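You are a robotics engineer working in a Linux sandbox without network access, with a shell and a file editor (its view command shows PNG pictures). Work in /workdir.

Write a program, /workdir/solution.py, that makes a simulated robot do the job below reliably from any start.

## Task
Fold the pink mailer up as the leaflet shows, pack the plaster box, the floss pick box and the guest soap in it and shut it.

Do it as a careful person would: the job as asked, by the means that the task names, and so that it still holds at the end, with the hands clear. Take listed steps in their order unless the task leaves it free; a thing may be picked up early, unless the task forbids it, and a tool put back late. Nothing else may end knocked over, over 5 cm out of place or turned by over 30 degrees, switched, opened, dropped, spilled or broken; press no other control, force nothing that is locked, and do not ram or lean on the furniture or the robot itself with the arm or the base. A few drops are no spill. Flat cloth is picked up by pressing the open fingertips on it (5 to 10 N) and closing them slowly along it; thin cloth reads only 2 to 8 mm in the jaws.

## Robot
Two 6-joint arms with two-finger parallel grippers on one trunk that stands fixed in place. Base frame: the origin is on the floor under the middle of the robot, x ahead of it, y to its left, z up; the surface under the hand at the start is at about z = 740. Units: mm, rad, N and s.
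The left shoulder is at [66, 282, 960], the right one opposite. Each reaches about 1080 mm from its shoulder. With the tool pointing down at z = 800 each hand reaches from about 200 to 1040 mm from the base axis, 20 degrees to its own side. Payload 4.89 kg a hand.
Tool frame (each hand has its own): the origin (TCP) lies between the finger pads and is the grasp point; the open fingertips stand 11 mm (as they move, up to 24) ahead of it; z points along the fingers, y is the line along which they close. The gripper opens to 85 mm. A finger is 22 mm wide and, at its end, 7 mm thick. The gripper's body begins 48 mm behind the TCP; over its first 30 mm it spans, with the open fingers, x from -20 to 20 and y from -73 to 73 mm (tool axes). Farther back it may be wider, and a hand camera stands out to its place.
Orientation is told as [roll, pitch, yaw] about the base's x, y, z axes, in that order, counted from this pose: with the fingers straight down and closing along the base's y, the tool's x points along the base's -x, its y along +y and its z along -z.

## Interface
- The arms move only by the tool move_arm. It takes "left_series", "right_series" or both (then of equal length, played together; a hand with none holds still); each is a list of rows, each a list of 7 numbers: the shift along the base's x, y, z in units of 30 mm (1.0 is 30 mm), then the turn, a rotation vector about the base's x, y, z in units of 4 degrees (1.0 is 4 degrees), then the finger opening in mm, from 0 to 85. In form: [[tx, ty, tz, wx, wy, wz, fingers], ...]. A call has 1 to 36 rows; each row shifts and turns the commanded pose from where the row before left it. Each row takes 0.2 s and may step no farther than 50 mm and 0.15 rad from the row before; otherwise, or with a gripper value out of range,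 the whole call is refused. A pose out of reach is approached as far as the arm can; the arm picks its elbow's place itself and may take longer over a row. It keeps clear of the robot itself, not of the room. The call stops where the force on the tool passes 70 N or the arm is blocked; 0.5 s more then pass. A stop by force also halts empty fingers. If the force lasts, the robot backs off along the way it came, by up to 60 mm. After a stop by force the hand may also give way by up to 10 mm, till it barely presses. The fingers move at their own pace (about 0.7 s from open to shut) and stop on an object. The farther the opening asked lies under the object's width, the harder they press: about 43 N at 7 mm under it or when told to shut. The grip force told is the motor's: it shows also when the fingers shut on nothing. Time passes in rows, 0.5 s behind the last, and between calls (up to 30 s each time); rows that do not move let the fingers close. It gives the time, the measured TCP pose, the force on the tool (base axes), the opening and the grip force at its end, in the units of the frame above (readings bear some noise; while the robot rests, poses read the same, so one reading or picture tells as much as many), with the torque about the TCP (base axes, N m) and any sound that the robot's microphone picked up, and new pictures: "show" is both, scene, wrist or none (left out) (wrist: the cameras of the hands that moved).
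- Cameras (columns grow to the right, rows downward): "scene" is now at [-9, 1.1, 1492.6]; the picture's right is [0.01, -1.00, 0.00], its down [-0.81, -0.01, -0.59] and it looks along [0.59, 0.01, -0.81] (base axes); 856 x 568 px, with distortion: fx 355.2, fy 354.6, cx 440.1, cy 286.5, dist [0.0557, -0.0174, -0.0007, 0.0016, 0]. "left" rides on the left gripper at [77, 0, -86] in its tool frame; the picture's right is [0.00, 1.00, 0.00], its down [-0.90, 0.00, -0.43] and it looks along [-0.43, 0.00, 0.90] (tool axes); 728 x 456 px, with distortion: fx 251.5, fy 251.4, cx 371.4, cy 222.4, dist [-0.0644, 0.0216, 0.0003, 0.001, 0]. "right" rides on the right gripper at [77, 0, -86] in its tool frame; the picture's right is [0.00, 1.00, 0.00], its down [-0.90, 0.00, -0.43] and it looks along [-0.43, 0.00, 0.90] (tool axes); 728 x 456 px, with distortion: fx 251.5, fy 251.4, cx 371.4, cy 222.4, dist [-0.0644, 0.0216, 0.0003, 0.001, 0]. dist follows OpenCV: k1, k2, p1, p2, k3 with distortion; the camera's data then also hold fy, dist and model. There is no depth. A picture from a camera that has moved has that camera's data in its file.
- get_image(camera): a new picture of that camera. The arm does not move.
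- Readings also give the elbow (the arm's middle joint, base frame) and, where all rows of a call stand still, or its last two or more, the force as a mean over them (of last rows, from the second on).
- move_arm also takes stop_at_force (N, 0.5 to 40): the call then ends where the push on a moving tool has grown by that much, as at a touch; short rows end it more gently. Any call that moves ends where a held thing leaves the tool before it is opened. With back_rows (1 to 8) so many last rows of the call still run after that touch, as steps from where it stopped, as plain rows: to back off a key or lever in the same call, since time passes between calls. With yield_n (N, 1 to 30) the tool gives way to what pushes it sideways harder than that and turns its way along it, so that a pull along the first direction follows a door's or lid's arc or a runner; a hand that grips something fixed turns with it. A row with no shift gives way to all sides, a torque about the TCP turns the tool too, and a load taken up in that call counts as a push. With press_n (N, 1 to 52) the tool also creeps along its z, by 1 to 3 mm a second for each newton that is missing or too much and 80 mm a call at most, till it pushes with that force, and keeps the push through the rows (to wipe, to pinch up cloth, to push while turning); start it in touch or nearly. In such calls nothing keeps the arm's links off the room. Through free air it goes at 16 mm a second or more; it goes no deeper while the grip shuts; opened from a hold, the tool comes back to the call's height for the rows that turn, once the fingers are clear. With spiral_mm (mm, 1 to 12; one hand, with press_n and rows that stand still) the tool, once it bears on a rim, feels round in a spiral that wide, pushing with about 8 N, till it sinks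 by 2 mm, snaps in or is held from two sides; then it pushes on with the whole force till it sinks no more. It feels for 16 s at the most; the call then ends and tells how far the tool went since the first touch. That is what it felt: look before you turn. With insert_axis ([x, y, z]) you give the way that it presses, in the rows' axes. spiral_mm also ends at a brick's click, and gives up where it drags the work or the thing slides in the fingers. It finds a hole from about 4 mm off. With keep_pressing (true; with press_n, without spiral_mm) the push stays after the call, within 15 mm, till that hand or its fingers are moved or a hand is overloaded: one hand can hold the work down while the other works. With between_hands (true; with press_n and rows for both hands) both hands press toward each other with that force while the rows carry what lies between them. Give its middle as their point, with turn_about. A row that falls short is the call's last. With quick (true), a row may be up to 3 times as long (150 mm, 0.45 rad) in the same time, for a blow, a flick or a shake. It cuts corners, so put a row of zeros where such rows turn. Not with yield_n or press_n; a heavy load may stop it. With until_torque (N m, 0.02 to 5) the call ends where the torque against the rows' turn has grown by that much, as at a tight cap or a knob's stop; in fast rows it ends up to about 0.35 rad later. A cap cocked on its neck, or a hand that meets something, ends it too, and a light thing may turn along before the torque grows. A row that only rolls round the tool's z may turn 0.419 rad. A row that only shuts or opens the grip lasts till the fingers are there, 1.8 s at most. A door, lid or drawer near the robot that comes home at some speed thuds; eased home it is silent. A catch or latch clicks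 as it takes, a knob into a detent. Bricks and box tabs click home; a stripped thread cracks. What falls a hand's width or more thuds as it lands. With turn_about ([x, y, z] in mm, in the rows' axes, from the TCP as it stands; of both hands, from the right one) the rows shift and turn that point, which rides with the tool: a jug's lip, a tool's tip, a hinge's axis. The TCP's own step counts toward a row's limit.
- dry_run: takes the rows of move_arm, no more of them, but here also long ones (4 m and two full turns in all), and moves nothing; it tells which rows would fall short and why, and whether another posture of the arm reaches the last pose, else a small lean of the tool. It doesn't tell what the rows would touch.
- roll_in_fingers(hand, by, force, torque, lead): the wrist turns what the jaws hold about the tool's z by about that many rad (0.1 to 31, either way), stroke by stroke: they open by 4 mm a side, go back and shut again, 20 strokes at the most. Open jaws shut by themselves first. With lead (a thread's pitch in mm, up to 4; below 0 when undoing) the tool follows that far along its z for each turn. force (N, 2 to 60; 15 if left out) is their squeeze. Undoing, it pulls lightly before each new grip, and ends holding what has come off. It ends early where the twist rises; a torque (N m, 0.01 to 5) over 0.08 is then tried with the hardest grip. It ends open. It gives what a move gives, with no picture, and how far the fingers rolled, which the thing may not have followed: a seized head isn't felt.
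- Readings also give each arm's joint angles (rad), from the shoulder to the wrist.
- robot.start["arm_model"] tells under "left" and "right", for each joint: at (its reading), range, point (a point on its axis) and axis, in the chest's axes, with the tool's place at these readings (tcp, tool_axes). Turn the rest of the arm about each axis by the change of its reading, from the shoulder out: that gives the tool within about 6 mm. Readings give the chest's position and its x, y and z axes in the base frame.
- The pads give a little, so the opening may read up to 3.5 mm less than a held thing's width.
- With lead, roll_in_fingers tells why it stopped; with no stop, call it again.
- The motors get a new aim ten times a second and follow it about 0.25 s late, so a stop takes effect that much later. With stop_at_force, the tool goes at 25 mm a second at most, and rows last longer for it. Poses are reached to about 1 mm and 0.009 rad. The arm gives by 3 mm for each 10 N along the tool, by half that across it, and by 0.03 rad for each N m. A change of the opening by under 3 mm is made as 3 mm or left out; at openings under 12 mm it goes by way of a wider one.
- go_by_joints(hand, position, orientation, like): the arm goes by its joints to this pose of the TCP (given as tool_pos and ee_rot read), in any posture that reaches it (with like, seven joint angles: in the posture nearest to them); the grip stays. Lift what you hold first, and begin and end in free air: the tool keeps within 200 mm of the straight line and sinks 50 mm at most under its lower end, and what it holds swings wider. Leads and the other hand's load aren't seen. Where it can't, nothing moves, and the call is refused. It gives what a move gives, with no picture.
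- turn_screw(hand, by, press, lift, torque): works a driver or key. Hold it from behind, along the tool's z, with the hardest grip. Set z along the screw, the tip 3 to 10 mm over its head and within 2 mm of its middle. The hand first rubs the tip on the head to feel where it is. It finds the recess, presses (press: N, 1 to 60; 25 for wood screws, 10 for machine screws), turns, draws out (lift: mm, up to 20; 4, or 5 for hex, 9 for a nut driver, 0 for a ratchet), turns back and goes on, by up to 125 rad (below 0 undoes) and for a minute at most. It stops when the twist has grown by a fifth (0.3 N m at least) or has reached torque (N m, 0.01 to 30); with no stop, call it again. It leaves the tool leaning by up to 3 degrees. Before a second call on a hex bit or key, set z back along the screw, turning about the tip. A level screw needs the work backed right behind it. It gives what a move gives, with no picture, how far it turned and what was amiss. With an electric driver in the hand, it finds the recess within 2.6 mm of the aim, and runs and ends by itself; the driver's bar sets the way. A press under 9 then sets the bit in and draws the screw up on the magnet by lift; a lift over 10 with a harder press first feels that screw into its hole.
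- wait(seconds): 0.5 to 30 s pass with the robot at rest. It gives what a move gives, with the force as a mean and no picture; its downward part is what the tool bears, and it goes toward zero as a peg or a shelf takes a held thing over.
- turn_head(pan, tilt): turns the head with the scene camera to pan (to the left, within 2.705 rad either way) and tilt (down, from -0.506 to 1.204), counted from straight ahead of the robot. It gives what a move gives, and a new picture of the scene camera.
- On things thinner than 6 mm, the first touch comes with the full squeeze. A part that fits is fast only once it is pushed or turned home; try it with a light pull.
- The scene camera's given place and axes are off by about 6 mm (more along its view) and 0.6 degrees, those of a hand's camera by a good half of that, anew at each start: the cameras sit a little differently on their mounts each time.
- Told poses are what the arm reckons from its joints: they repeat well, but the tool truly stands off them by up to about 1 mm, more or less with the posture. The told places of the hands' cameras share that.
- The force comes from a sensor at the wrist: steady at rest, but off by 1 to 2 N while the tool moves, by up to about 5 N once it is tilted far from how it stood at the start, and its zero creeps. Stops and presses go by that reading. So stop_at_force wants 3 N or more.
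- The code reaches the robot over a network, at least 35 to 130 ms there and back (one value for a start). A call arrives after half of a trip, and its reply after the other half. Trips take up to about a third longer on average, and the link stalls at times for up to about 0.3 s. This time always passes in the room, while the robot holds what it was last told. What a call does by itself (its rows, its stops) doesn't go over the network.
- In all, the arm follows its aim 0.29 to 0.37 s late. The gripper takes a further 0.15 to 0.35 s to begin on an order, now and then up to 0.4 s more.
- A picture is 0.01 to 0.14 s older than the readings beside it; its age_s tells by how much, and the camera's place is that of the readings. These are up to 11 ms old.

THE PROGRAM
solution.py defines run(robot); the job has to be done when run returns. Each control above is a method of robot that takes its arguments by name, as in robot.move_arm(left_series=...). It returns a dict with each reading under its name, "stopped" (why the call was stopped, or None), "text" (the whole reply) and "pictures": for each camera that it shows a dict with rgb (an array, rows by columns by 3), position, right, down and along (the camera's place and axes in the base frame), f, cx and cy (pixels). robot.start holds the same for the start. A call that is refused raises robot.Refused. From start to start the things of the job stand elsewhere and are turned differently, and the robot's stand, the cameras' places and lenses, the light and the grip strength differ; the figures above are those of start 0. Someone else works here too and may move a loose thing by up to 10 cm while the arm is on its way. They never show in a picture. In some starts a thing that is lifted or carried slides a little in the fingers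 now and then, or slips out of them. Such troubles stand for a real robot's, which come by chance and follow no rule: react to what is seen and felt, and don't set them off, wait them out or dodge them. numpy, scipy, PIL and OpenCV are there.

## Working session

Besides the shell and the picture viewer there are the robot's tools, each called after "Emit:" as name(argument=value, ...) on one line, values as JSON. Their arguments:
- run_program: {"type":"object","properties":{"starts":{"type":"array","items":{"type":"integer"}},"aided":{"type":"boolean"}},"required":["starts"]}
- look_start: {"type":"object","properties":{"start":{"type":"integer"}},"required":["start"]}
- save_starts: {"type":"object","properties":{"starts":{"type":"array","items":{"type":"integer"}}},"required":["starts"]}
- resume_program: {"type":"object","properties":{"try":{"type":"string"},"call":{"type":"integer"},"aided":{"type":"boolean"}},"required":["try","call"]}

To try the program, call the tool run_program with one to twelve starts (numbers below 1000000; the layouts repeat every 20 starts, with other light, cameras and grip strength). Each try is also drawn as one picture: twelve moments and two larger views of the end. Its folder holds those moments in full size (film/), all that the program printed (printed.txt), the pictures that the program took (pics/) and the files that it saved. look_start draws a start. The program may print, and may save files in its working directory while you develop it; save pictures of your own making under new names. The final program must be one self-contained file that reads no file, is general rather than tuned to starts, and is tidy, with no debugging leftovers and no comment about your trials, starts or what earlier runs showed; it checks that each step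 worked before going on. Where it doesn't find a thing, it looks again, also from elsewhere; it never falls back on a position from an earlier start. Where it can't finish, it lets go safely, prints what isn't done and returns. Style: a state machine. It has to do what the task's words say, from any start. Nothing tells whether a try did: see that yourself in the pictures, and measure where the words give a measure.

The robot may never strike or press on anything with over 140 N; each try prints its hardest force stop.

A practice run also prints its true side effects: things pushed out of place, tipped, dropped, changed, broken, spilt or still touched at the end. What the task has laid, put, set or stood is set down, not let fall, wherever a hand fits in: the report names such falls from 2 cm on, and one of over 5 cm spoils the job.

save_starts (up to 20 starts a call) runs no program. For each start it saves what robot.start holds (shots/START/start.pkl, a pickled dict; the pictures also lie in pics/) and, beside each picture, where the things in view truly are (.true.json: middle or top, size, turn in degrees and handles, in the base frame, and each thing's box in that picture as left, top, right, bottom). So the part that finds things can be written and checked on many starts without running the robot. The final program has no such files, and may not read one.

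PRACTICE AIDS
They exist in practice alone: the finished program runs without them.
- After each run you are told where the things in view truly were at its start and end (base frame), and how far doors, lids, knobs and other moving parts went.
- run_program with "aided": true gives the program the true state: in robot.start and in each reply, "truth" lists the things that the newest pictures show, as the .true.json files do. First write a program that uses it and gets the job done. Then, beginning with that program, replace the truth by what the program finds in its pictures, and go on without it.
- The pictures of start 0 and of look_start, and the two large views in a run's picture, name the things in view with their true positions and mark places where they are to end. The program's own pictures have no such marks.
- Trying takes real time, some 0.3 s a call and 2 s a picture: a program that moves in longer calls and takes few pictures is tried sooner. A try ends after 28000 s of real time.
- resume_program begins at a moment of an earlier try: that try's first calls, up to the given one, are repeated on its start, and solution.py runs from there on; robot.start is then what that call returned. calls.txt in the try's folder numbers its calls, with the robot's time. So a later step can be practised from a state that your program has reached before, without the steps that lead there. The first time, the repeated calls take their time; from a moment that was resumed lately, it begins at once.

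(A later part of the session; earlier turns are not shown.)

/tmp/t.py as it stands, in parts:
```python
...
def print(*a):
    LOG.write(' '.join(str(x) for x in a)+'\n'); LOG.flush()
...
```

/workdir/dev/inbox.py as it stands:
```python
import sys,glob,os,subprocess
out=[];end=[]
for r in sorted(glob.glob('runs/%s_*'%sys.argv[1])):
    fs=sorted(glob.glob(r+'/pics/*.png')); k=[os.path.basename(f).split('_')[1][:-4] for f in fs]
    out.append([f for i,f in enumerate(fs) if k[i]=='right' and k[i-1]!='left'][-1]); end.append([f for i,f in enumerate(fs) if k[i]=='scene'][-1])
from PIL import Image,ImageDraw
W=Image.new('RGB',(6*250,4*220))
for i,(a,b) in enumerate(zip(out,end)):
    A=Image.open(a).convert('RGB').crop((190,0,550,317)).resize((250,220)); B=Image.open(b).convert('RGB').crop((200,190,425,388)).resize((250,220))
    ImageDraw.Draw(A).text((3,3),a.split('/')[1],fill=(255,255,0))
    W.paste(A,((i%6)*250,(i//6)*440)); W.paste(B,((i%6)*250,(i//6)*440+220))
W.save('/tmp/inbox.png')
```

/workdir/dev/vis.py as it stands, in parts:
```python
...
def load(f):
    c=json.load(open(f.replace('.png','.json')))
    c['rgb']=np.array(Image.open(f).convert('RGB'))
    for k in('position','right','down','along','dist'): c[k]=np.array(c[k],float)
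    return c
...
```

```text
truly, at the start (base frame, mm): pink mailer middle [550.0, 263.0, 741.0], turned -65.0 degrees; plaster box middle [694.0, -301.0, 752.0], turned 27.0 degrees; pink mailer inside top [554.0, 265.0, 743.0], turned -65.0 degrees; floss pick box middle [653.0, -229.0, 752.0], turned 30.0 degrees; guest soap middle [611.0, -157.0, 753.0], turned 33.0 degrees; order tray middle [653.0, -229.0, 746.0], turned 30.0 degrees; pink mailer right back ear middle [692.0, 195.0, 741.0], turned to 0.0 degrees (shut 90.0, open 0.0); pink mailer back wall middle [641.0, 306.0, 741.0], turned to -0.0 degrees (shut 90.0, open 0.0); pink mailer right lid wing middle [779.0, 244.0, 741.0], turned to 0.0 degrees (shut 90.0, open 0.0); pink mailer lid middle [730.0, 348.0, 741.0], turned to 0.0 degrees (shut 90.0, open 0.0); pink mailer right outer wall middle [609.0, 140.0, 741.0], turned to -0.0 degrees (shut 90.0, open 0.0); pink mailer right wall top middle [627.0, 102.0, 741.0], turned to 0.0 degrees (shut 90.0, open 0.0); pink mailer tuck flap middle [815.0, 389.0, 741.0], turned to -0.0 degrees (shut 90.0, open 0.0); pink mailer right inner wall middle [645.0, 65.0, 741.0], turned to 0.0 degrees (shut 90.0, open 0.0); pink mailer left back ear middle [587.0, 416.0, 741.0], turned to 0.0 degrees (shut 90.0, open 0.0); pink mailer left lid wing middle [680.0, 453.0, 741.0], turned to 0.0 degrees (shut 90.0, open 0.0)
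truly, at the end (base frame, mm): pink mailer left wall top middle [531.0, 344.0, 818.0], turned to 92.8 degrees (shut 90.0, open 0.0); pink mailer right wall top middle [531.0, 153.0, 818.0], turned to 92.9 degrees (shut 90.0, open 0.0); pink mailer left outer wall middle [531.0, 347.0, 780.0], turned to 89.7 degrees (shut 90.0, open 0.0); pink mailer right outer wall middle [531.0, 150.0, 780.0], turned to 89.7 degrees (shut 90.0, open 0.0); pink mailer left lid wing middle [532.0, 335.0, 787.0], turned to 91.1 degrees (shut 90.0, open 0.0); pink mailer right lid wing middle [533.0, 163.0, 787.0], turned to 93.2 degrees (shut 90.0, open 0.0); pink mailer left inner wall middle [531.0, 340.0, 780.0], turned to 86.6 degrees (shut 90.0, open 0.0); pink mailer right inner wall middle [531.0, 157.0, 780.0], turned to 86.6 degrees (shut 90.0, open 0.0); pink mailer lid middle [531.0, 249.0, 816.0], turned to 91.3 degrees (shut 90.0, open 0.0); pink mailer back wall middle [592.0, 249.0, 780.0], turned to 90.9 degrees (shut 90.0, open 0.0); pink mailer tuck flap middle [472.0, 248.0, 779.0], turned to 88.4 degrees (shut 90.0, open 0.0); pink mailer front wall middle [469.0, 248.0, 780.0], turned to 89.3 degrees (shut 90.0, open 0.0); order tray middle [653.0, -229.0, 746.0], turned 30.0 degrees
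truly, parts that move: pink mailer right back ear turns from 90 (shut) to 0 (open) degrees: 0 at the start, -42.1 to 161.2 on the way, 90 at the end; pink mailer back wall turns from 90 (shut) to 0 (open) degrees: -0 at the start, -0 to 151.8 on the way, 90.9 at the end; pink mailer right lid wing turns from 90 (shut) to 0 (open) degrees: 0 at the start, 0 to 172 on the way, 93.2 at the end; pink mailer lid turns from 90 (shut) to 0 (open) degrees: 0 at the start, -1.7 to 91.3 on the way, 91.3 at the end; pink mailer right outer wall turns from 90 (shut) to 0 (open) degrees: -0 at the start, -0.1 to 90.4 on the way, 89.7 at the end; pink mailer right wall top turns from 90 (shut) to 0 (open) degrees: 0 at the start, 0 to 94.4 on the way, 92.9 at the end; pink mailer tuck flap turns from 90 (shut) to 0 (open) degrees: -0 at the start, -0 to 130.9 on the way, 88.4 at the end; pink mailer right inner wall turns from 90 (shut) to 0 (open) degrees: 0 at the start, 0 to 121.8 on the way, 86.6 at the end
The mailer is folded, packed and shut.

start 818: the program ran to its end; ended at 503 s after 282 calls; force stops 1, the hardest at 70 N; side effects: none; picture: runs/033_start818/film.png
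truly, at the start (base frame, mm): pink mailer middle [551.0, 194.0, 741.0], turned -74.0 degrees; plaster box middle [570.0, -156.0, 752.0], turned 104.0 degrees; pink mailer inside top [555.0, 195.0, 743.0], turned -74.0 degrees; floss pick box middle [491.0, -181.0, 752.0], turned 107.0 degrees; guest soap middle [412.0, -205.0, 753.0], turned 110.0 degrees; pink mailer left lid wing middle [709.0, 361.0, 741.0], turned to 0.0 degrees (shut 90.0, open 0.0); pink mailer left back ear middle [611.0, 339.0, 741.0], turned to 0.0 degrees (shut 90.0, open 0.0); order tray middle [491.0, -181.0, 746.0], turned 107.0 degrees; pink mailer lid middle [742.0, 249.0, 741.0], turned to 0.0 degrees (shut 90.0, open 0.0); pink mailer back wall middle [647.0, 222.0, 741.0], turned to -0.0 degrees (shut 90.0, open 0.0); pink mailer tuck flap middle [833.0, 276.0, 741.0], turned to -0.0 degrees (shut 90.0, open 0.0); pink mailer left outer wall middle [513.0, 326.0, 741.0], turned to 0.0 degrees (shut 90.0, open 0.0); pink mailer left wall top middle [501.0, 366.0, 741.0], turned to 0.0 degrees (shut 90.0, open 0.0); pink mailer left inner wall middle [490.0, 405.0, 741.0], turned to 0.0 degrees (shut 90.0, open 0.0); pink mailer right lid wing middle [774.0, 138.0, 741.0], turned to 0.0 degrees (shut 90.0, open 0.0); pink mailer right inner wall middle [612.0, -17.0, 741.0], turned to 0.0 degrees (shut 90.0, open 0.0)
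truly, at the end (base frame, mm): pink mailer left wall top middle [534.0, 338.0, 818.0], turned to 92.9 degrees (shut 90.0, open 0.0); pink mailer right wall top middle [528.0, 148.0, 818.0], turned to 93.1 degrees (shut 90.0, open 0.0); pink mailer left outer wall middle [534.0, 341.0, 780.0], turned to 89.7 degrees (shut 90.0, open 0.0); pink mailer right outer wall middle [528.0, 145.0, 780.0], turned to 89.7 degrees (shut 90.0, open 0.0); pink mailer left lid wing middle [536.0, 330.0, 787.0], turned to 90.1 degrees (shut 90.0, open 0.0); pink mailer left inner wall middle [534.0, 334.0, 780.0], turned to 86.5 degrees (shut 90.0, open 0.0); pink mailer right inner wall middle [528.0, 152.0, 780.0], turned to 86.4 degrees (shut 90.0, open 0.0); pink mailer right lid wing middle [530.0, 159.0, 787.0], turned to 96.4 degrees (shut 90.0, open 0.0); pink mailer lid middle [531.0, 243.0, 816.0], turned to 91.2 degrees (shut 90.0, open 0.0); order tray middle [491.0, -181.0, 746.0], turned 107.0 degrees; pink mailer back wall middle [592.0, 241.0, 780.0], turned to 91.0 degrees (shut 90.0, open 0.0); pink mailer tuck flap middle [472.0, 245.0, 779.0], turned to 88.4 degrees (shut 90.0, open 0.0); pink mailer front wall middle [469.0, 245.0, 780.0], turned to 89.3 degrees (shut 90.0, open 0.0)
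truly, parts that move: pink mailer left lid wing turns from 90 (shut) to 0 (open) degrees: 0 at the start, -1.4 to 172 on the way, 90.1 at the end; pink mailer left back ear turns from 90 (shut) to 0 (open) degrees: 0 at the start, -36.2 to 155.3 on the way, 89.6 at the end; pink mailer lid turns from 90 (shut) to 0 (open) degrees: 0 at the start, -1.6 to 91.2 on the way, 91.2 at the end; pink mailer back wall turns from 90 (shut) to 0 (open) degrees: -0 at the start, -0 to 150.2 on the way, 91 at the end; pink mailer tuck flap turns from 90 (shut) to 0 (open) degrees: -0 at the start, -0 to 126.8 on the way, 88.4 at the end; pink mailer left outer wall turns from 90 (shut) to 0 (open) degrees: 0 at the start, 0 to 90.4 on the way, 89.7 at the end; pink mailer left wall top turns from 90 (shut) to 0 (open) degrees: 0 at the start, -1.2 to 94.4 on the way, 92.9 at the end; pink mailer left inner wall turns from 90 (shut) to 0 (open) degrees: 0 at the start, 0 to 122.1 on the way, 86.5 at the end
The mailer is folded, packed and shut.

start 820: the program ran to its end; ended at 499 s after 272 calls; force stops 0; side effects: none; picture: runs/033_start820/film.png
truly, at the start (base frame, mm): pink mailer middle [506.0, 311.0, 741.0], turned -90.0 degrees; plaster box middle [592.0, -132.0, 752.0], turned 140.0 degrees; pink mailer inside top [510.0, 311.0, 743.0], turned -90.0 degrees; floss pick box middle [542.0, -198.0, 752.0], turned 143.0 degrees; guest soap middle [492.0, -264.0, 753.0], turned 146.0 degrees; order tray middle [542.0, -198.0, 746.0], turned 143.0 degrees; pink mailer right outer wall middle [507.0, 174.0, 741.0], turned to -0.0 degrees (shut 90.0, open 0.0); pink mailer right back ear middle [605.0, 188.0, 741.0], turned to 0.0 degrees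 (shut 90.0, open 0.0); pink mailer back wall middle [606.0, 311.0, 741.0], turned to -0.0 degrees (shut 90.0, open 0.0); pink mailer right wall top middle [507.0, 132.0, 741.0], turned to 0.0 degrees (shut 90.0, open 0.0); pink mailer right front ear middle [408.0, 187.0, 741.0], turned to -0.0 degrees (shut 90.0, open 0.0); pink mailer front wall middle [406.0, 310.0, 741.0], turned to 0.0 degrees (shut 90.0, open 0.0); pink mailer right inner wall middle [507.0, 91.0, 741.0], turned to 0.0 degrees (shut 90.0, open 0.0); pink mailer right lid wing middle [705.0, 196.0, 741.0], turned to 0.0 degrees (shut 90.0, open 0.0); pink mailer lid middle [704.0, 312.0, 741.0], turned to 0.0 degrees (shut 90.0, open 0.0); pink mailer left back ear middle [604.0, 434.0, 741.0], turned to 0.0 degrees (shut 90.0, open 0.0)
truly, at the end (base frame, mm): pink mailer left wall top middle [477.0, 347.0, 818.0], turned to 93.0 degrees (shut 90.0, open 0.0); pink mailer right wall top middle [477.0, 157.0, 818.0], turned to 93.1 degrees (shut 90.0, open 0.0); pink mailer left outer wall middle [477.0, 350.0, 780.0], turned to 89.7 degrees (shut 90.0, open 0.0); pink mailer right outer wall middle [477.0, 153.0, 780.0], turned to 89.7 degrees (shut 90.0, open 0.0); pink mailer left lid wing middle [479.0, 338.0, 787.0], turned to 91.1 degrees (shut 90.0, open 0.0); pink mailer right lid wing middle [479.0, 165.0, 787.0], turned to 90.7 degrees (shut 90.0, open 0.0); pink mailer left inner wall middle [477.0, 343.0, 780.0], turned to 86.5 degrees (shut 90.0, open 0.0); pink mailer right inner wall middle [477.0, 161.0, 780.0], turned to 86.3 degrees (shut 90.0, open 0.0); pink mailer lid middle [478.0, 252.0, 816.0], turned to 91.2 degrees (shut 90.0, open 0.0); pink mailer back wall middle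 [538.0, 252.0, 780.0], turned to 91.0 degrees (shut 90.0, open 0.0); pink mailer tuck flap middle [418.0, 252.0, 779.0], turned to 88.5 degrees (shut 90.0, open 0.0); pink mailer front wall middle [415.0, 252.0, 780.0], turned to 89.3 degrees (shut 90.0, open 0.0); order tray middle [542.0, -198.0, 746.0], turned 143.0 degrees
truly, parts that move: pink mailer right outer wall turns from 90 (shut) to 0 (open) degrees: -0 at the start, -0.1 to 90.3 on the way, 89.7 at the end; pink mailer right back ear turns from 90 (shut) to 0 (open) degrees: 0 at the start, -37.7 to 160.4 on the way, 89.6 at the end; pink mailer back wall turns from 90 (shut) to 0 (open) degrees: -0 at the start, -0 to 150.6 on the way, 91 at the end; pink mailer right wall top turns from 90 (shut) to 0 (open) degrees: 0 at the start, -0.3 to 94.5 on the way, 93.1 at the end; pink mailer right front ear turns from 90 (shut) to 0 (open) degrees: -0 at the start, -27.8 to 163.3 on the way, 89.6 at the end; pink mailer front wall turns from 90 (shut) to 0 (open) degrees: 0 at the start, 0 to 148.4 on the way, 89.3 at the end; pink mailer right inner wall turns from 90 (shut) to 0 (open) degrees: 0 at the start, 0 to 105.6 on the way, 86.3 at the end; pink mailer right lid wing turns from 90 (shut) to 0 (open) degrees: 0 at the start, 0 to 172 on the way, 90.7 at the end
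The mailer is folded, packed and shut.

start 826: the program ran to its end; ended at 509 s after 276 calls; force stops 0; side effects: none; picture: runs/033_start826/film.png
truly, at the start (base frame, mm): pink mailer middle [484.0, 138.0, 741.0], turned -128.0 degrees; plaster box middle [554.0, -440.0, 752.0], turned -15.0 degrees; pink mailer inside top [487.0, 135.0, 743.0], turned -128.0 degrees; floss pick box middle [571.0, -359.0, 752.0], turned -12.0 degrees; guest soap middle [589.0, -278.0, 753.0], turned -9.0 degrees; pink mailer lid middle [641.0, 17.0, 741.0], turned to 0.0 degrees (shut 90.0, open 0.0); pink mailer left lid wing middle [712.0, 109.0, 741.0], turned to 0.0 degrees (shut 90.0, open 0.0); pink mailer back wall middle [563.0, 77.0, 741.0], turned to -0.0 degrees (shut 90.0, open 0.0); pink mailer left back ear middle [637.0, 175.0, 741.0], turned to 0.0 degrees (shut 90.0, open 0.0); pink mailer tuck flap middle [716.0, -41.0, 741.0], turned to -0.0 degrees (shut 90.0, open 0.0); pink mailer right lid wing middle [570.0, -75.0, 741.0], turned to 0.0 degrees (shut 90.0, open 0.0); pink mailer right back ear middle [487.0, -20.0, 741.0], turned to 0.0 degrees (shut 90.0, open 0.0); pink mailer left outer wall middle [567.0, 246.0, 741.0], turned to 0.0 degrees (shut 90.0, open 0.0); order tray middle [571.0, -359.0, 746.0], turned -12.0 degrees; pink mailer left wall top middle [593.0, 280.0, 741.0], turned to 0.0 degrees (shut 90.0, open 0.0); pink mailer left inner wall middle [618.0, 312.0, 741.0], turned to 0.0 degrees (shut 90.0, open 0.0)
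truly, at the end (base frame, mm): pink mailer left wall top middle [483.0, 326.0, 818.0], turned to 93.4 degrees (shut 90.0, open 0.0); pink mailer right wall top middle [471.0, 136.0, 818.0], turned to 92.9 degrees (shut 90.0, open 0.0); pink mailer left outer wall middle [483.0, 329.0, 780.0], turned to 89.7 degrees (shut 90.0, open 0.0); pink mailer right outer wall middle [471.0, 132.0, 780.0], turned to 89.7 degrees (shut 90.0, open 0.0); pink mailer left lid wing middle [484.0, 317.0, 788.0], turned to 91.0 degrees (shut 90.0, open 0.0); pink mailer right lid wing middle [473.0, 144.0, 788.0], turned to 90.9 degrees (shut 90.0, open 0.0); pink mailer left inner wall middle [482.0, 322.0, 780.0], turned to 86.0 degrees (shut 90.0, open 0.0); pink mailer right inner wall middle [471.0, 140.0, 780.0], turned to 86.5 degrees (shut 90.0, open 0.0); pink mailer lid middle [477.0, 231.0, 817.0], turned to 90.9 degrees (shut 90.0, open 0.0); pink mailer back wall middle [538.0, 227.0, 780.0], turned to 91.0 degrees (shut 90.0, open 0.0); pink mailer tuck flap middle [418.0, 234.0, 780.0], turned to 88.8 degrees (shut 90.0, open 0.0); pink mailer front wall middle [415.0, 235.0, 780.0], turned to 89.3 degrees (shut 90.0, open 0.0); order tray middle [572.0, -359.0, 746.0], turned -12.0 degrees
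truly, parts that move: pink mailer lid turns from 90 (shut) to 0 (open) degrees: 0 at the start, -2.1 to 90.9 on the way, 90.9 at the end; pink mailer left lid wing turns from 90 (shut) to 0 (open) degrees: 0 at the start, -1.3 to 172 on the way, 91 at the end; pink mailer back wall turns from 90 (shut) to 0 (open) degrees: -0 at the start, -0 to 152.9 on the way, 91 at the end; pink mailer left back ear turns from 90 (shut) to 0 (open) degrees: 0 at the start, -46.2 to 155.1 on the way, 89.6 at the end; pink mailer tuck flap turns from 90 (shut) to 0 (open) degrees: -0 at the start, -0 to 127.1 on the way, 88.8 at the end; pink mailer right lid wing turns from 90 (shut) to 0 (open) degrees: 0 at the start, 0 to 172 on the way, 90.9 at the end; pink mailer right back ear turns from 90 (shut) to 0 (open) degrees: 0 at the start, -46.2 to 161.6 on the way, 90 at the end; pink mailer left outer wall turns from 90 (shut) to 0 (open) degrees: 0 at the start, 0 to 90.4 on the way, 89.7 at the end
The mailer is folded, packed and shut.

start 831: the program ran to its end; ended at 496 s after 296 calls; force stops 0; side effects: none; picture: runs/033_start831/film.png
truly, at the start (base frame, mm): pink mailer middle [388.0, 195.0, 741.0], turned -109.0 degrees; plaster box middle [365.0, -170.0, 752.0], turned -123.0 degrees; pink mailer inside top [392.0, 194.0, 743.0], turned -109.0 degrees; floss pick box middle [437.0, -211.0, 752.0], turned -120.0 degrees; guest soap middle [508.0, -253.0, 753.0], turned -117.0 degrees; pink mailer left lid wing middle [613.0, 239.0, 741.0], turned to 0.0 degrees (shut 90.0, open 0.0); grey tub middle [518.0, -475.0, 760.0], turned -90.0 degrees; pink mailer left back ear middle [522.0, 278.0, 741.0], turned to 0.0 degrees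 (shut 90.0, open 0.0); mailer leaflet middle [852.0, 108.0, 873.0], turned -105.0 degrees; pink mailer lid middle [575.0, 129.0, 741.0], turned to -0.0 degrees (shut 90.0, open 0.0); pink mailer tuck flap middle [664.0, 98.0, 741.0], turned to -0.0 degrees (shut 90.0, open 0.0); pink mailer back wall middle [482.0, 162.0, 741.0], turned to -0.0 degrees (shut 90.0, open 0.0); pink mailer left outer wall middle [433.0, 324.0, 741.0], turned to 0.0 degrees (shut 90.0, open 0.0); pink mailer left wall top middle [447.0, 364.0, 741.0], turned to 0.0 degrees (shut 90.0, open 0.0); pink mailer left inner wall middle [461.0, 403.0, 741.0], turned to 0.0 degrees (shut 90.0, open 0.0); pink mailer right lid wing middle [536.0, 20.0, 741.0], turned to 0.0 degrees (shut 90.0, open 0.0)
truly, at the end (base frame, mm): pink mailer left wall top middle [488.0, 343.0, 818.0], turned to 93.1 degrees (shut 90.0, open 0.0); pink mailer right wall top middle [486.0, 153.0, 818.0], turned to 93.1 degrees (shut 90.0, open 0.0); pink mailer left outer wall middle [488.0, 346.0, 780.0], turned to 89.7 degrees (shut 90.0, open 0.0); pink mailer right outer wall middle [486.0, 149.0, 780.0], turned to 89.7 degrees (shut 90.0, open 0.0); pink mailer left lid wing middle [490.0, 334.0, 787.0], turned to 90.7 degrees (shut 90.0, open 0.0); pink mailer left inner wall middle [488.0, 339.0, 780.0], turned to 86.4 degrees (shut 90.0, open 0.0); pink mailer right lid wing middle [488.0, 163.0, 787.0], turned to 94.5 degrees (shut 90.0, open 0.0); pink mailer right inner wall middle [486.0, 156.0, 780.0], turned to 86.4 degrees (shut 90.0, open 0.0); pink mailer lid middle [488.0, 248.0, 816.0], turned to 91.3 degrees (shut 90.0, open 0.0); pink mailer back wall middle [548.0, 247.0, 780.0], turned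 to 90.9 degrees (shut 90.0, open 0.0); pink mailer tuck flap middle [428.0, 248.0, 779.0], turned to 88.4 degrees (shut 90.0, open 0.0); pink mailer front wall middle [425.0, 248.0, 780.0], turned to 89.4 degrees (shut 90.0, open 0.0); order tray middle [437.0, -211.0, 746.0], turned -120.0 degrees; mailer leaflet middle [852.0, 108.0, 873.0], turned -105.0 degrees
truly, parts that move: pink mailer left lid wing turns from 90 (shut) to 0 (open) degrees: 0 at the start, -1.3 to 172 on the way, 90.7 at the end; pink mailer left back ear turns from 90 (shut) to 0 (open) degrees: 0 at the start, -42.1 to 155.8 on the way, 89.5 at the end; pink mailer lid turns from 90 (shut) to 0 (open) degrees: -0 at the start, -2.1 to 91.3 on the way, 91.3 at the end; pink mailer tuck flap turns from 90 (shut) to 0 (open) degrees: -0 at the start, -0 to 130.6 on the way, 88.4 at the end; pink mailer back wall turns from 90 (shut) to 0 (open) degrees: -0 at the start, -0 to 151.8 on the way, 90.9 at the end; pink mailer left outer wall turns from 90 (shut) to 0 (open) degrees: 0 at the start, 0 to 90.4 on the way, 89.7 at the end; pink mailer left wall top turns from 90 (shut) to 0 (open) degrees: 0 at the start, -1.1 to 94.8 on the way, 93.1 at the end; pink mailer left inner wall turns from 90 (shut) to 0 (open) degrees: 0 at the start, 0 to 121.8 on the way, 86.4 at the end
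The mailer is folded, packed and shut.

start 835: the program ran to its end; ended at 513 s after 308 calls; force stops 1, the hardest at 70 N; side effects: none; picture: runs/033_start835/film.png
truly, at the start (base frame, mm): pink mailer middle [453.0, 141.0, 741.0], turned -55.0 degrees; plaster box middle [366.0, -138.0, 752.0], turned -121.0 degrees; pink mailer inside top [456.0, 143.0, 743.0], turned -55.0 degrees; floss pick box middle [440.0, -177.0, 752.0], turned -118.0 degrees; guest soap middle [513.0, -215.0, 753.0], turned -115.0 degrees; pink mailer back wall middle [535.0, 198.0, 741.0], turned to -0.0 degrees (shut 90.0, open 0.0); pink mailer left back ear middle [464.0, 298.0, 741.0], turned to 0.0 degrees (shut 90.0, open 0.0); pink mailer lid middle [616.0, 255.0, 741.0], turned to 0.0 degrees (shut 90.0, open 0.0); pink mailer left lid wing middle [549.0, 350.0, 741.0], turned to 0.0 degrees (shut 90.0, open 0.0); pink mailer left outer wall middle [375.0, 253.0, 741.0], turned to 0.0 degrees (shut 90.0, open 0.0); pink mailer right back ear middle [604.0, 97.0, 741.0], turned to 0.0 degrees (shut 90.0, open 0.0); pink mailer right lid wing middle [682.0, 160.0, 741.0], turned to 0.0 degrees (shut 90.0, open 0.0); pink mailer left wall top middle [350.0, 287.0, 741.0], turned to 0.0 degrees (shut 90.0, open 0.0); pink mailer right outer wall middle [532.0, 29.0, 741.0], turned to -0.0 degrees (shut 90.0, open 0.0); pink mailer front wall middle [371.0, 84.0, 741.0], turned to 0.0 degrees (shut 90.0, open 0.0); pink mailer tuck flap middle [693.0, 309.0, 741.0], turned to -0.0 degrees (shut 90.0, open 0.0)
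truly, at the end (base frame, mm): pink mailer left wall top middle [506.0, 344.0, 818.0], turned to 92.9 degrees (shut 90.0, open 0.0); pink mailer right wall top middle [504.0, 154.0, 818.0], turned to 93.0 degrees (shut 90.0, open 0.0); pink mailer left outer wall middle [506.0, 347.0, 780.0], turned to 89.7 degrees (shut 90.0, open 0.0); pink mailer left inner wall middle [506.0, 340.0, 780.0], turned to 86.5 degrees (shut 90.0, open 0.0); pink mailer left lid wing middle [508.0, 333.0, 787.0], turned to 96.6 degrees (shut 90.0, open 0.0); pink mailer right outer wall middle [503.0, 150.0, 780.0], turned to 89.7 degrees (shut 90.0, open 0.0); pink mailer right lid wing middle [505.0, 163.0, 787.0], turned to 92.9 degrees (shut 90.0, open 0.0); pink mailer right inner wall middle [504.0, 158.0, 780.0], turned to 86.5 degrees (shut 90.0, open 0.0); pink mailer lid middle [505.0, 249.0, 816.0], turned to 91.4 degrees (shut 90.0, open 0.0); pink mailer back wall middle [566.0, 248.0, 780.0], turned to 90.8 degrees (shut 90.0, open 0.0); order tray middle [440.0, -177.0, 746.0], turned -118.0 degrees; pink mailer tuck flap middle [446.0, 250.0, 779.0], turned to 88.3 degrees (shut 90.0, open 0.0); pink mailer front wall middle [443.0, 250.0, 780.0], turned to 89.3 degrees (shut 90.0, open 0.0); mailer leaflet middle [948.0, 333.0, 873.0], turned -100.0 degrees
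truly, parts that move: pink mailer back wall turns from 90 (shut) to 0 (open) degrees: -0 at the start, -0 to 153.1 on the way, 90.8 at the end; pink mailer left back ear turns from 90 (shut) to 0 (open) degrees: 0 at the start, -46.9 to 154.9 on the way, 89.6 at the end; pink mailer lid turns from 90 (shut) to 0 (open) degrees: 0 at the start, -1.2 to 91.4 on the way, 91.4 at the end; pink mailer left lid wing turns from 90 (shut) to 0 (open) degrees: 0 at the start, -1.4 to 172 on the way, 96.6 at the end; pink mailer left outer wall turns from 90 (shut) to 0 (open) degrees: 0 at the start, 0 to 90.4 on the way, 89.7 at the end; pink mailer right back ear turns from 90 (shut) to 0 (open) degrees: 0 at the start, -46.9 to 160.4 on the way, 90 at the end; pink mailer right lid wing turns from 90 (shut) to 0 (open) degrees: 0 at the start, 0 to 172 on the way, 92.9 at the end; pink mailer left wall top turns from 90 (shut) to 0 (open) degrees: 0 at the start, -1.1 to 94.2 on the way, 92.9 at the end
The mailer is folded, packed and shut.
```

```bash
cd /workdir; python3 dev/inbox.py 033; md5sum solution.py runs/033_start801/solution.py; ls runs/033_start818 runs/033_start818/film; for r in runs/033_start818 runs/033_start835; do grep -vE "^[0-9]+ [0-9.]+ s (move_arm|get_image|wait)$" $r/calls.txt | head -20; done; python3 - <<'EOF'
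import glob,os
for r in sorted(glob.glob('/workdir/runs/033_*')):
    k=''.join(os.path.basename(f).split('_')[1][0] for f in sorted(glob.glob(r+'/pics/*.png')))
    print(r[-3:], k.replace('slr','L')[-40:])
EOF
```

```text
611962be4b97f0987d299b0806e8cfa0  solution.py
611962be4b97f0987d299b0806e8cfa0  runs/033_start801/solution.py
runs/033_start818:
calls.txt
film
film.png
pics
printed.txt
solution.py

runs/033_start818/film:
00_0s.png
01_28s.png
02_70s.png
03_102s.png
04_146s.png
05_202s.png
06_261s.png
07_339s.png
08_388s.png
09_427s.png
10_487s.png
11_503s.png
801 LLLLLLLLLLLLLLLLLLLLrrLrrrrLrrrLrLLLLLLL
802 rLLLLLLLLLLLLLLLLLLLLrrLrrrLrrrLrLLLLLLL
804 LLLLLLLLLLLLLLLLLLrrLrrrrrrLrrrLrLLLLLLL
809 LLLLLLLLLLLLLLLLLLLLLrrLrrrLrrrLrLLLLLLL
812 LLLLLLLLLLLLLLLLLLLLLrrLrrrLrrrLrLLLLLLL
813 LLLLLLLLLLLLLLLLLLLLLrrLrrrLrrrLrLLLLLLL
814 LLLLLLLLLLLLLLLLLLLLrrLrrrrLrrrLrLLLLLLL
818 LLLLLLLLLLLLLLLLLLLLLrrLrrrLrrrLrLLLLLLL
820 LLLLLLLLLLLLLLLLLLLLLrrLrrrLrrrLrLLLLLLL
826 LLLLLLLLLLLLLLLLLLLLLrrLrrrLrrrLrLLLLLLL
831 LLLLLLLLLLLLLLLLLLLLLrrLrrrLrrrLrLLLLLLL
835 LLLLLLLLLLLLLLLLLLLLLrrLrrrLrrrLrLLLLLLL
```

View /tmp/inbox.png

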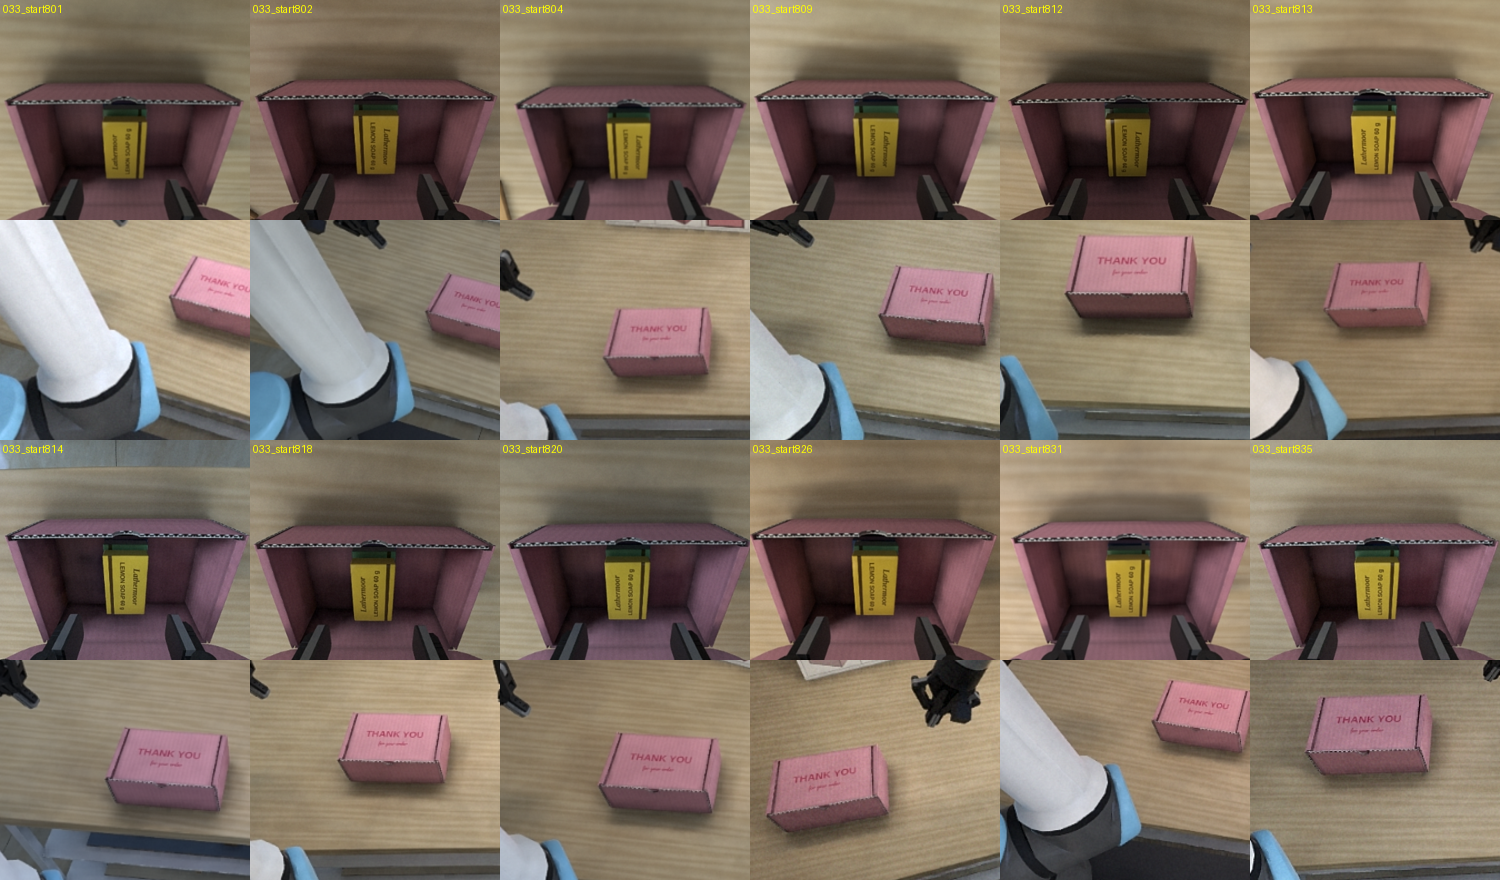

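```bash
cd /workdir && python3 - <<'EOF'
import glob,os,json
from PIL import Image,ImageDraw
W=Image.new('RGB',(1500,2*170+3*160))
row=0
for i,r in enumerate(sorted(glob.glob('runs/033_*'))):
    fs=sorted(glob.glob(r+'/pics/*.png')); k=[os.path.basename(f).split('_')[1][:-4] for f in fs]
    solo=[j for j in range(30,len(fs)) if k[j]=='right' and k[j-1]!='left']
    A=Image.open(fs[solo[2]]).convert('RGB').crop((190,50,550,295)).resize((250,170)); ImageDraw.Draw(A).text((3,3),r[-3:],fill=(255,255,0))
    W.paste(A,((i%6)*250,(i//6)*170))
    if r[-3:] in('801','804','814'):
        for c,j in enumerate(solo[3:-4]):
            A=Image.open(fs[j]).convert('RGB').resize((250,157)); d=json.load(open(fs[j][:-3]+'json'))
            pos=d.get('position') or d.get('camera',{}).get('position')
            ImageDraw.Draw(A).text((3,3),r[-3:]+' '+os.path.basename(fs[j])[:3]+' '+str([round(v) for v in pos] if pos else ''),fill=(255,255,0)); W.paste(A,(c*250,340+row*160))
        row+=1
W.save('/tmp/m.png')
EOF
python3 - <<'EOF'
import glob,os
r='/workdir/runs/033_start804'
L=[l.split() for l in open(r+'/calls.txt')]
idx=[i for i,l in enumerate(L) if l[3]=='get_image' and L[i-1][3]!='get_image' and (i+1==len(L) or L[i+1][3]!='get_image')]
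print(' '.join('%s%s'%(l[1],l[3][0]) for l in L[idx[2]:idx[7]+2]))
EOF
```

```text
378.0g 379.8m 382.3m 382.4g 384.4m 384.5g 386.6m 388.7m 390.0m 391.8m 393.7m 396.0m 396.1g 398.1m 398.1g 399.3m 399.4g 401.5m
```

View /tmp/m.png

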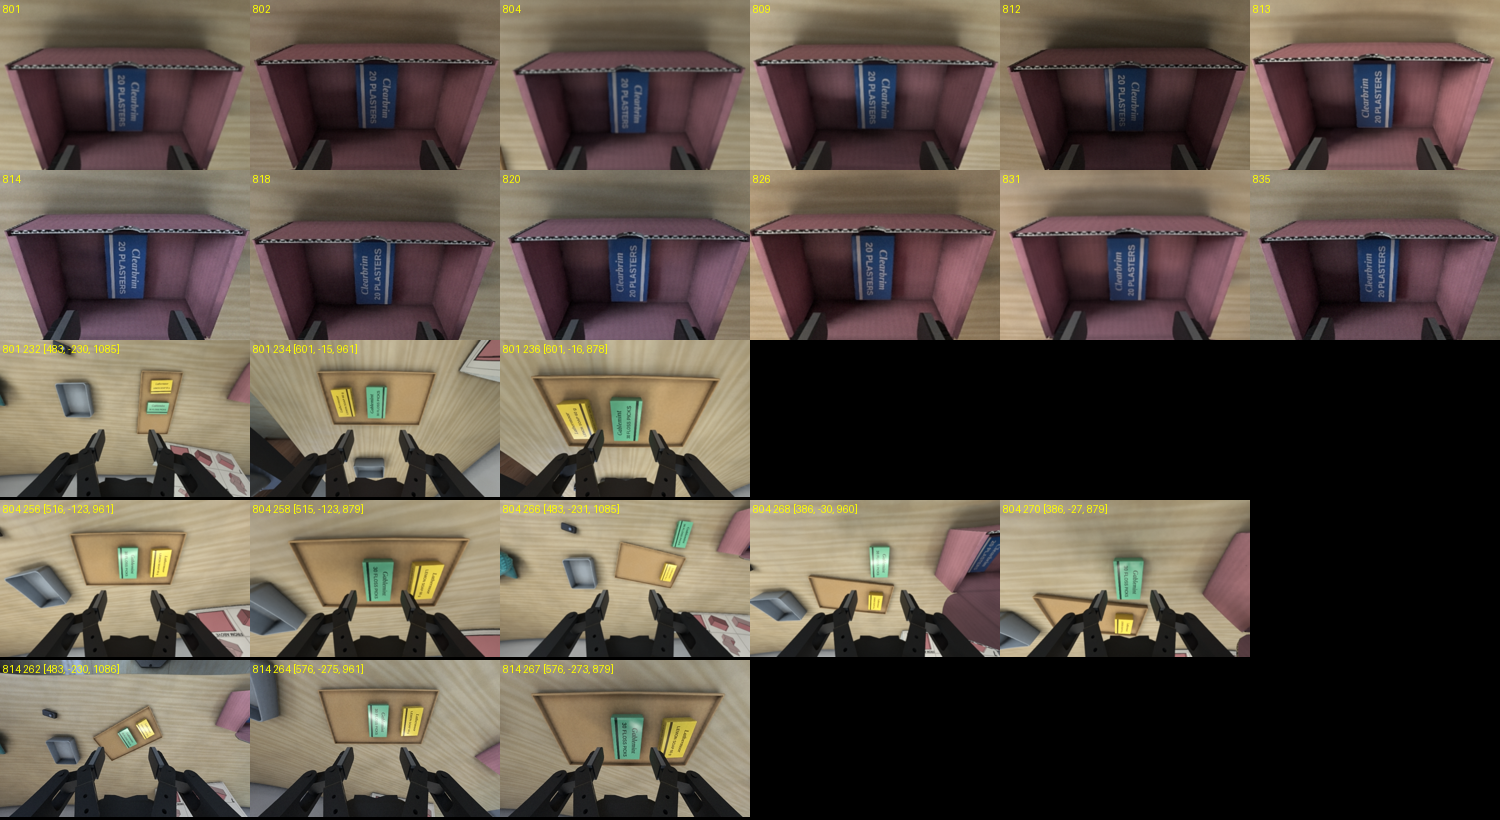

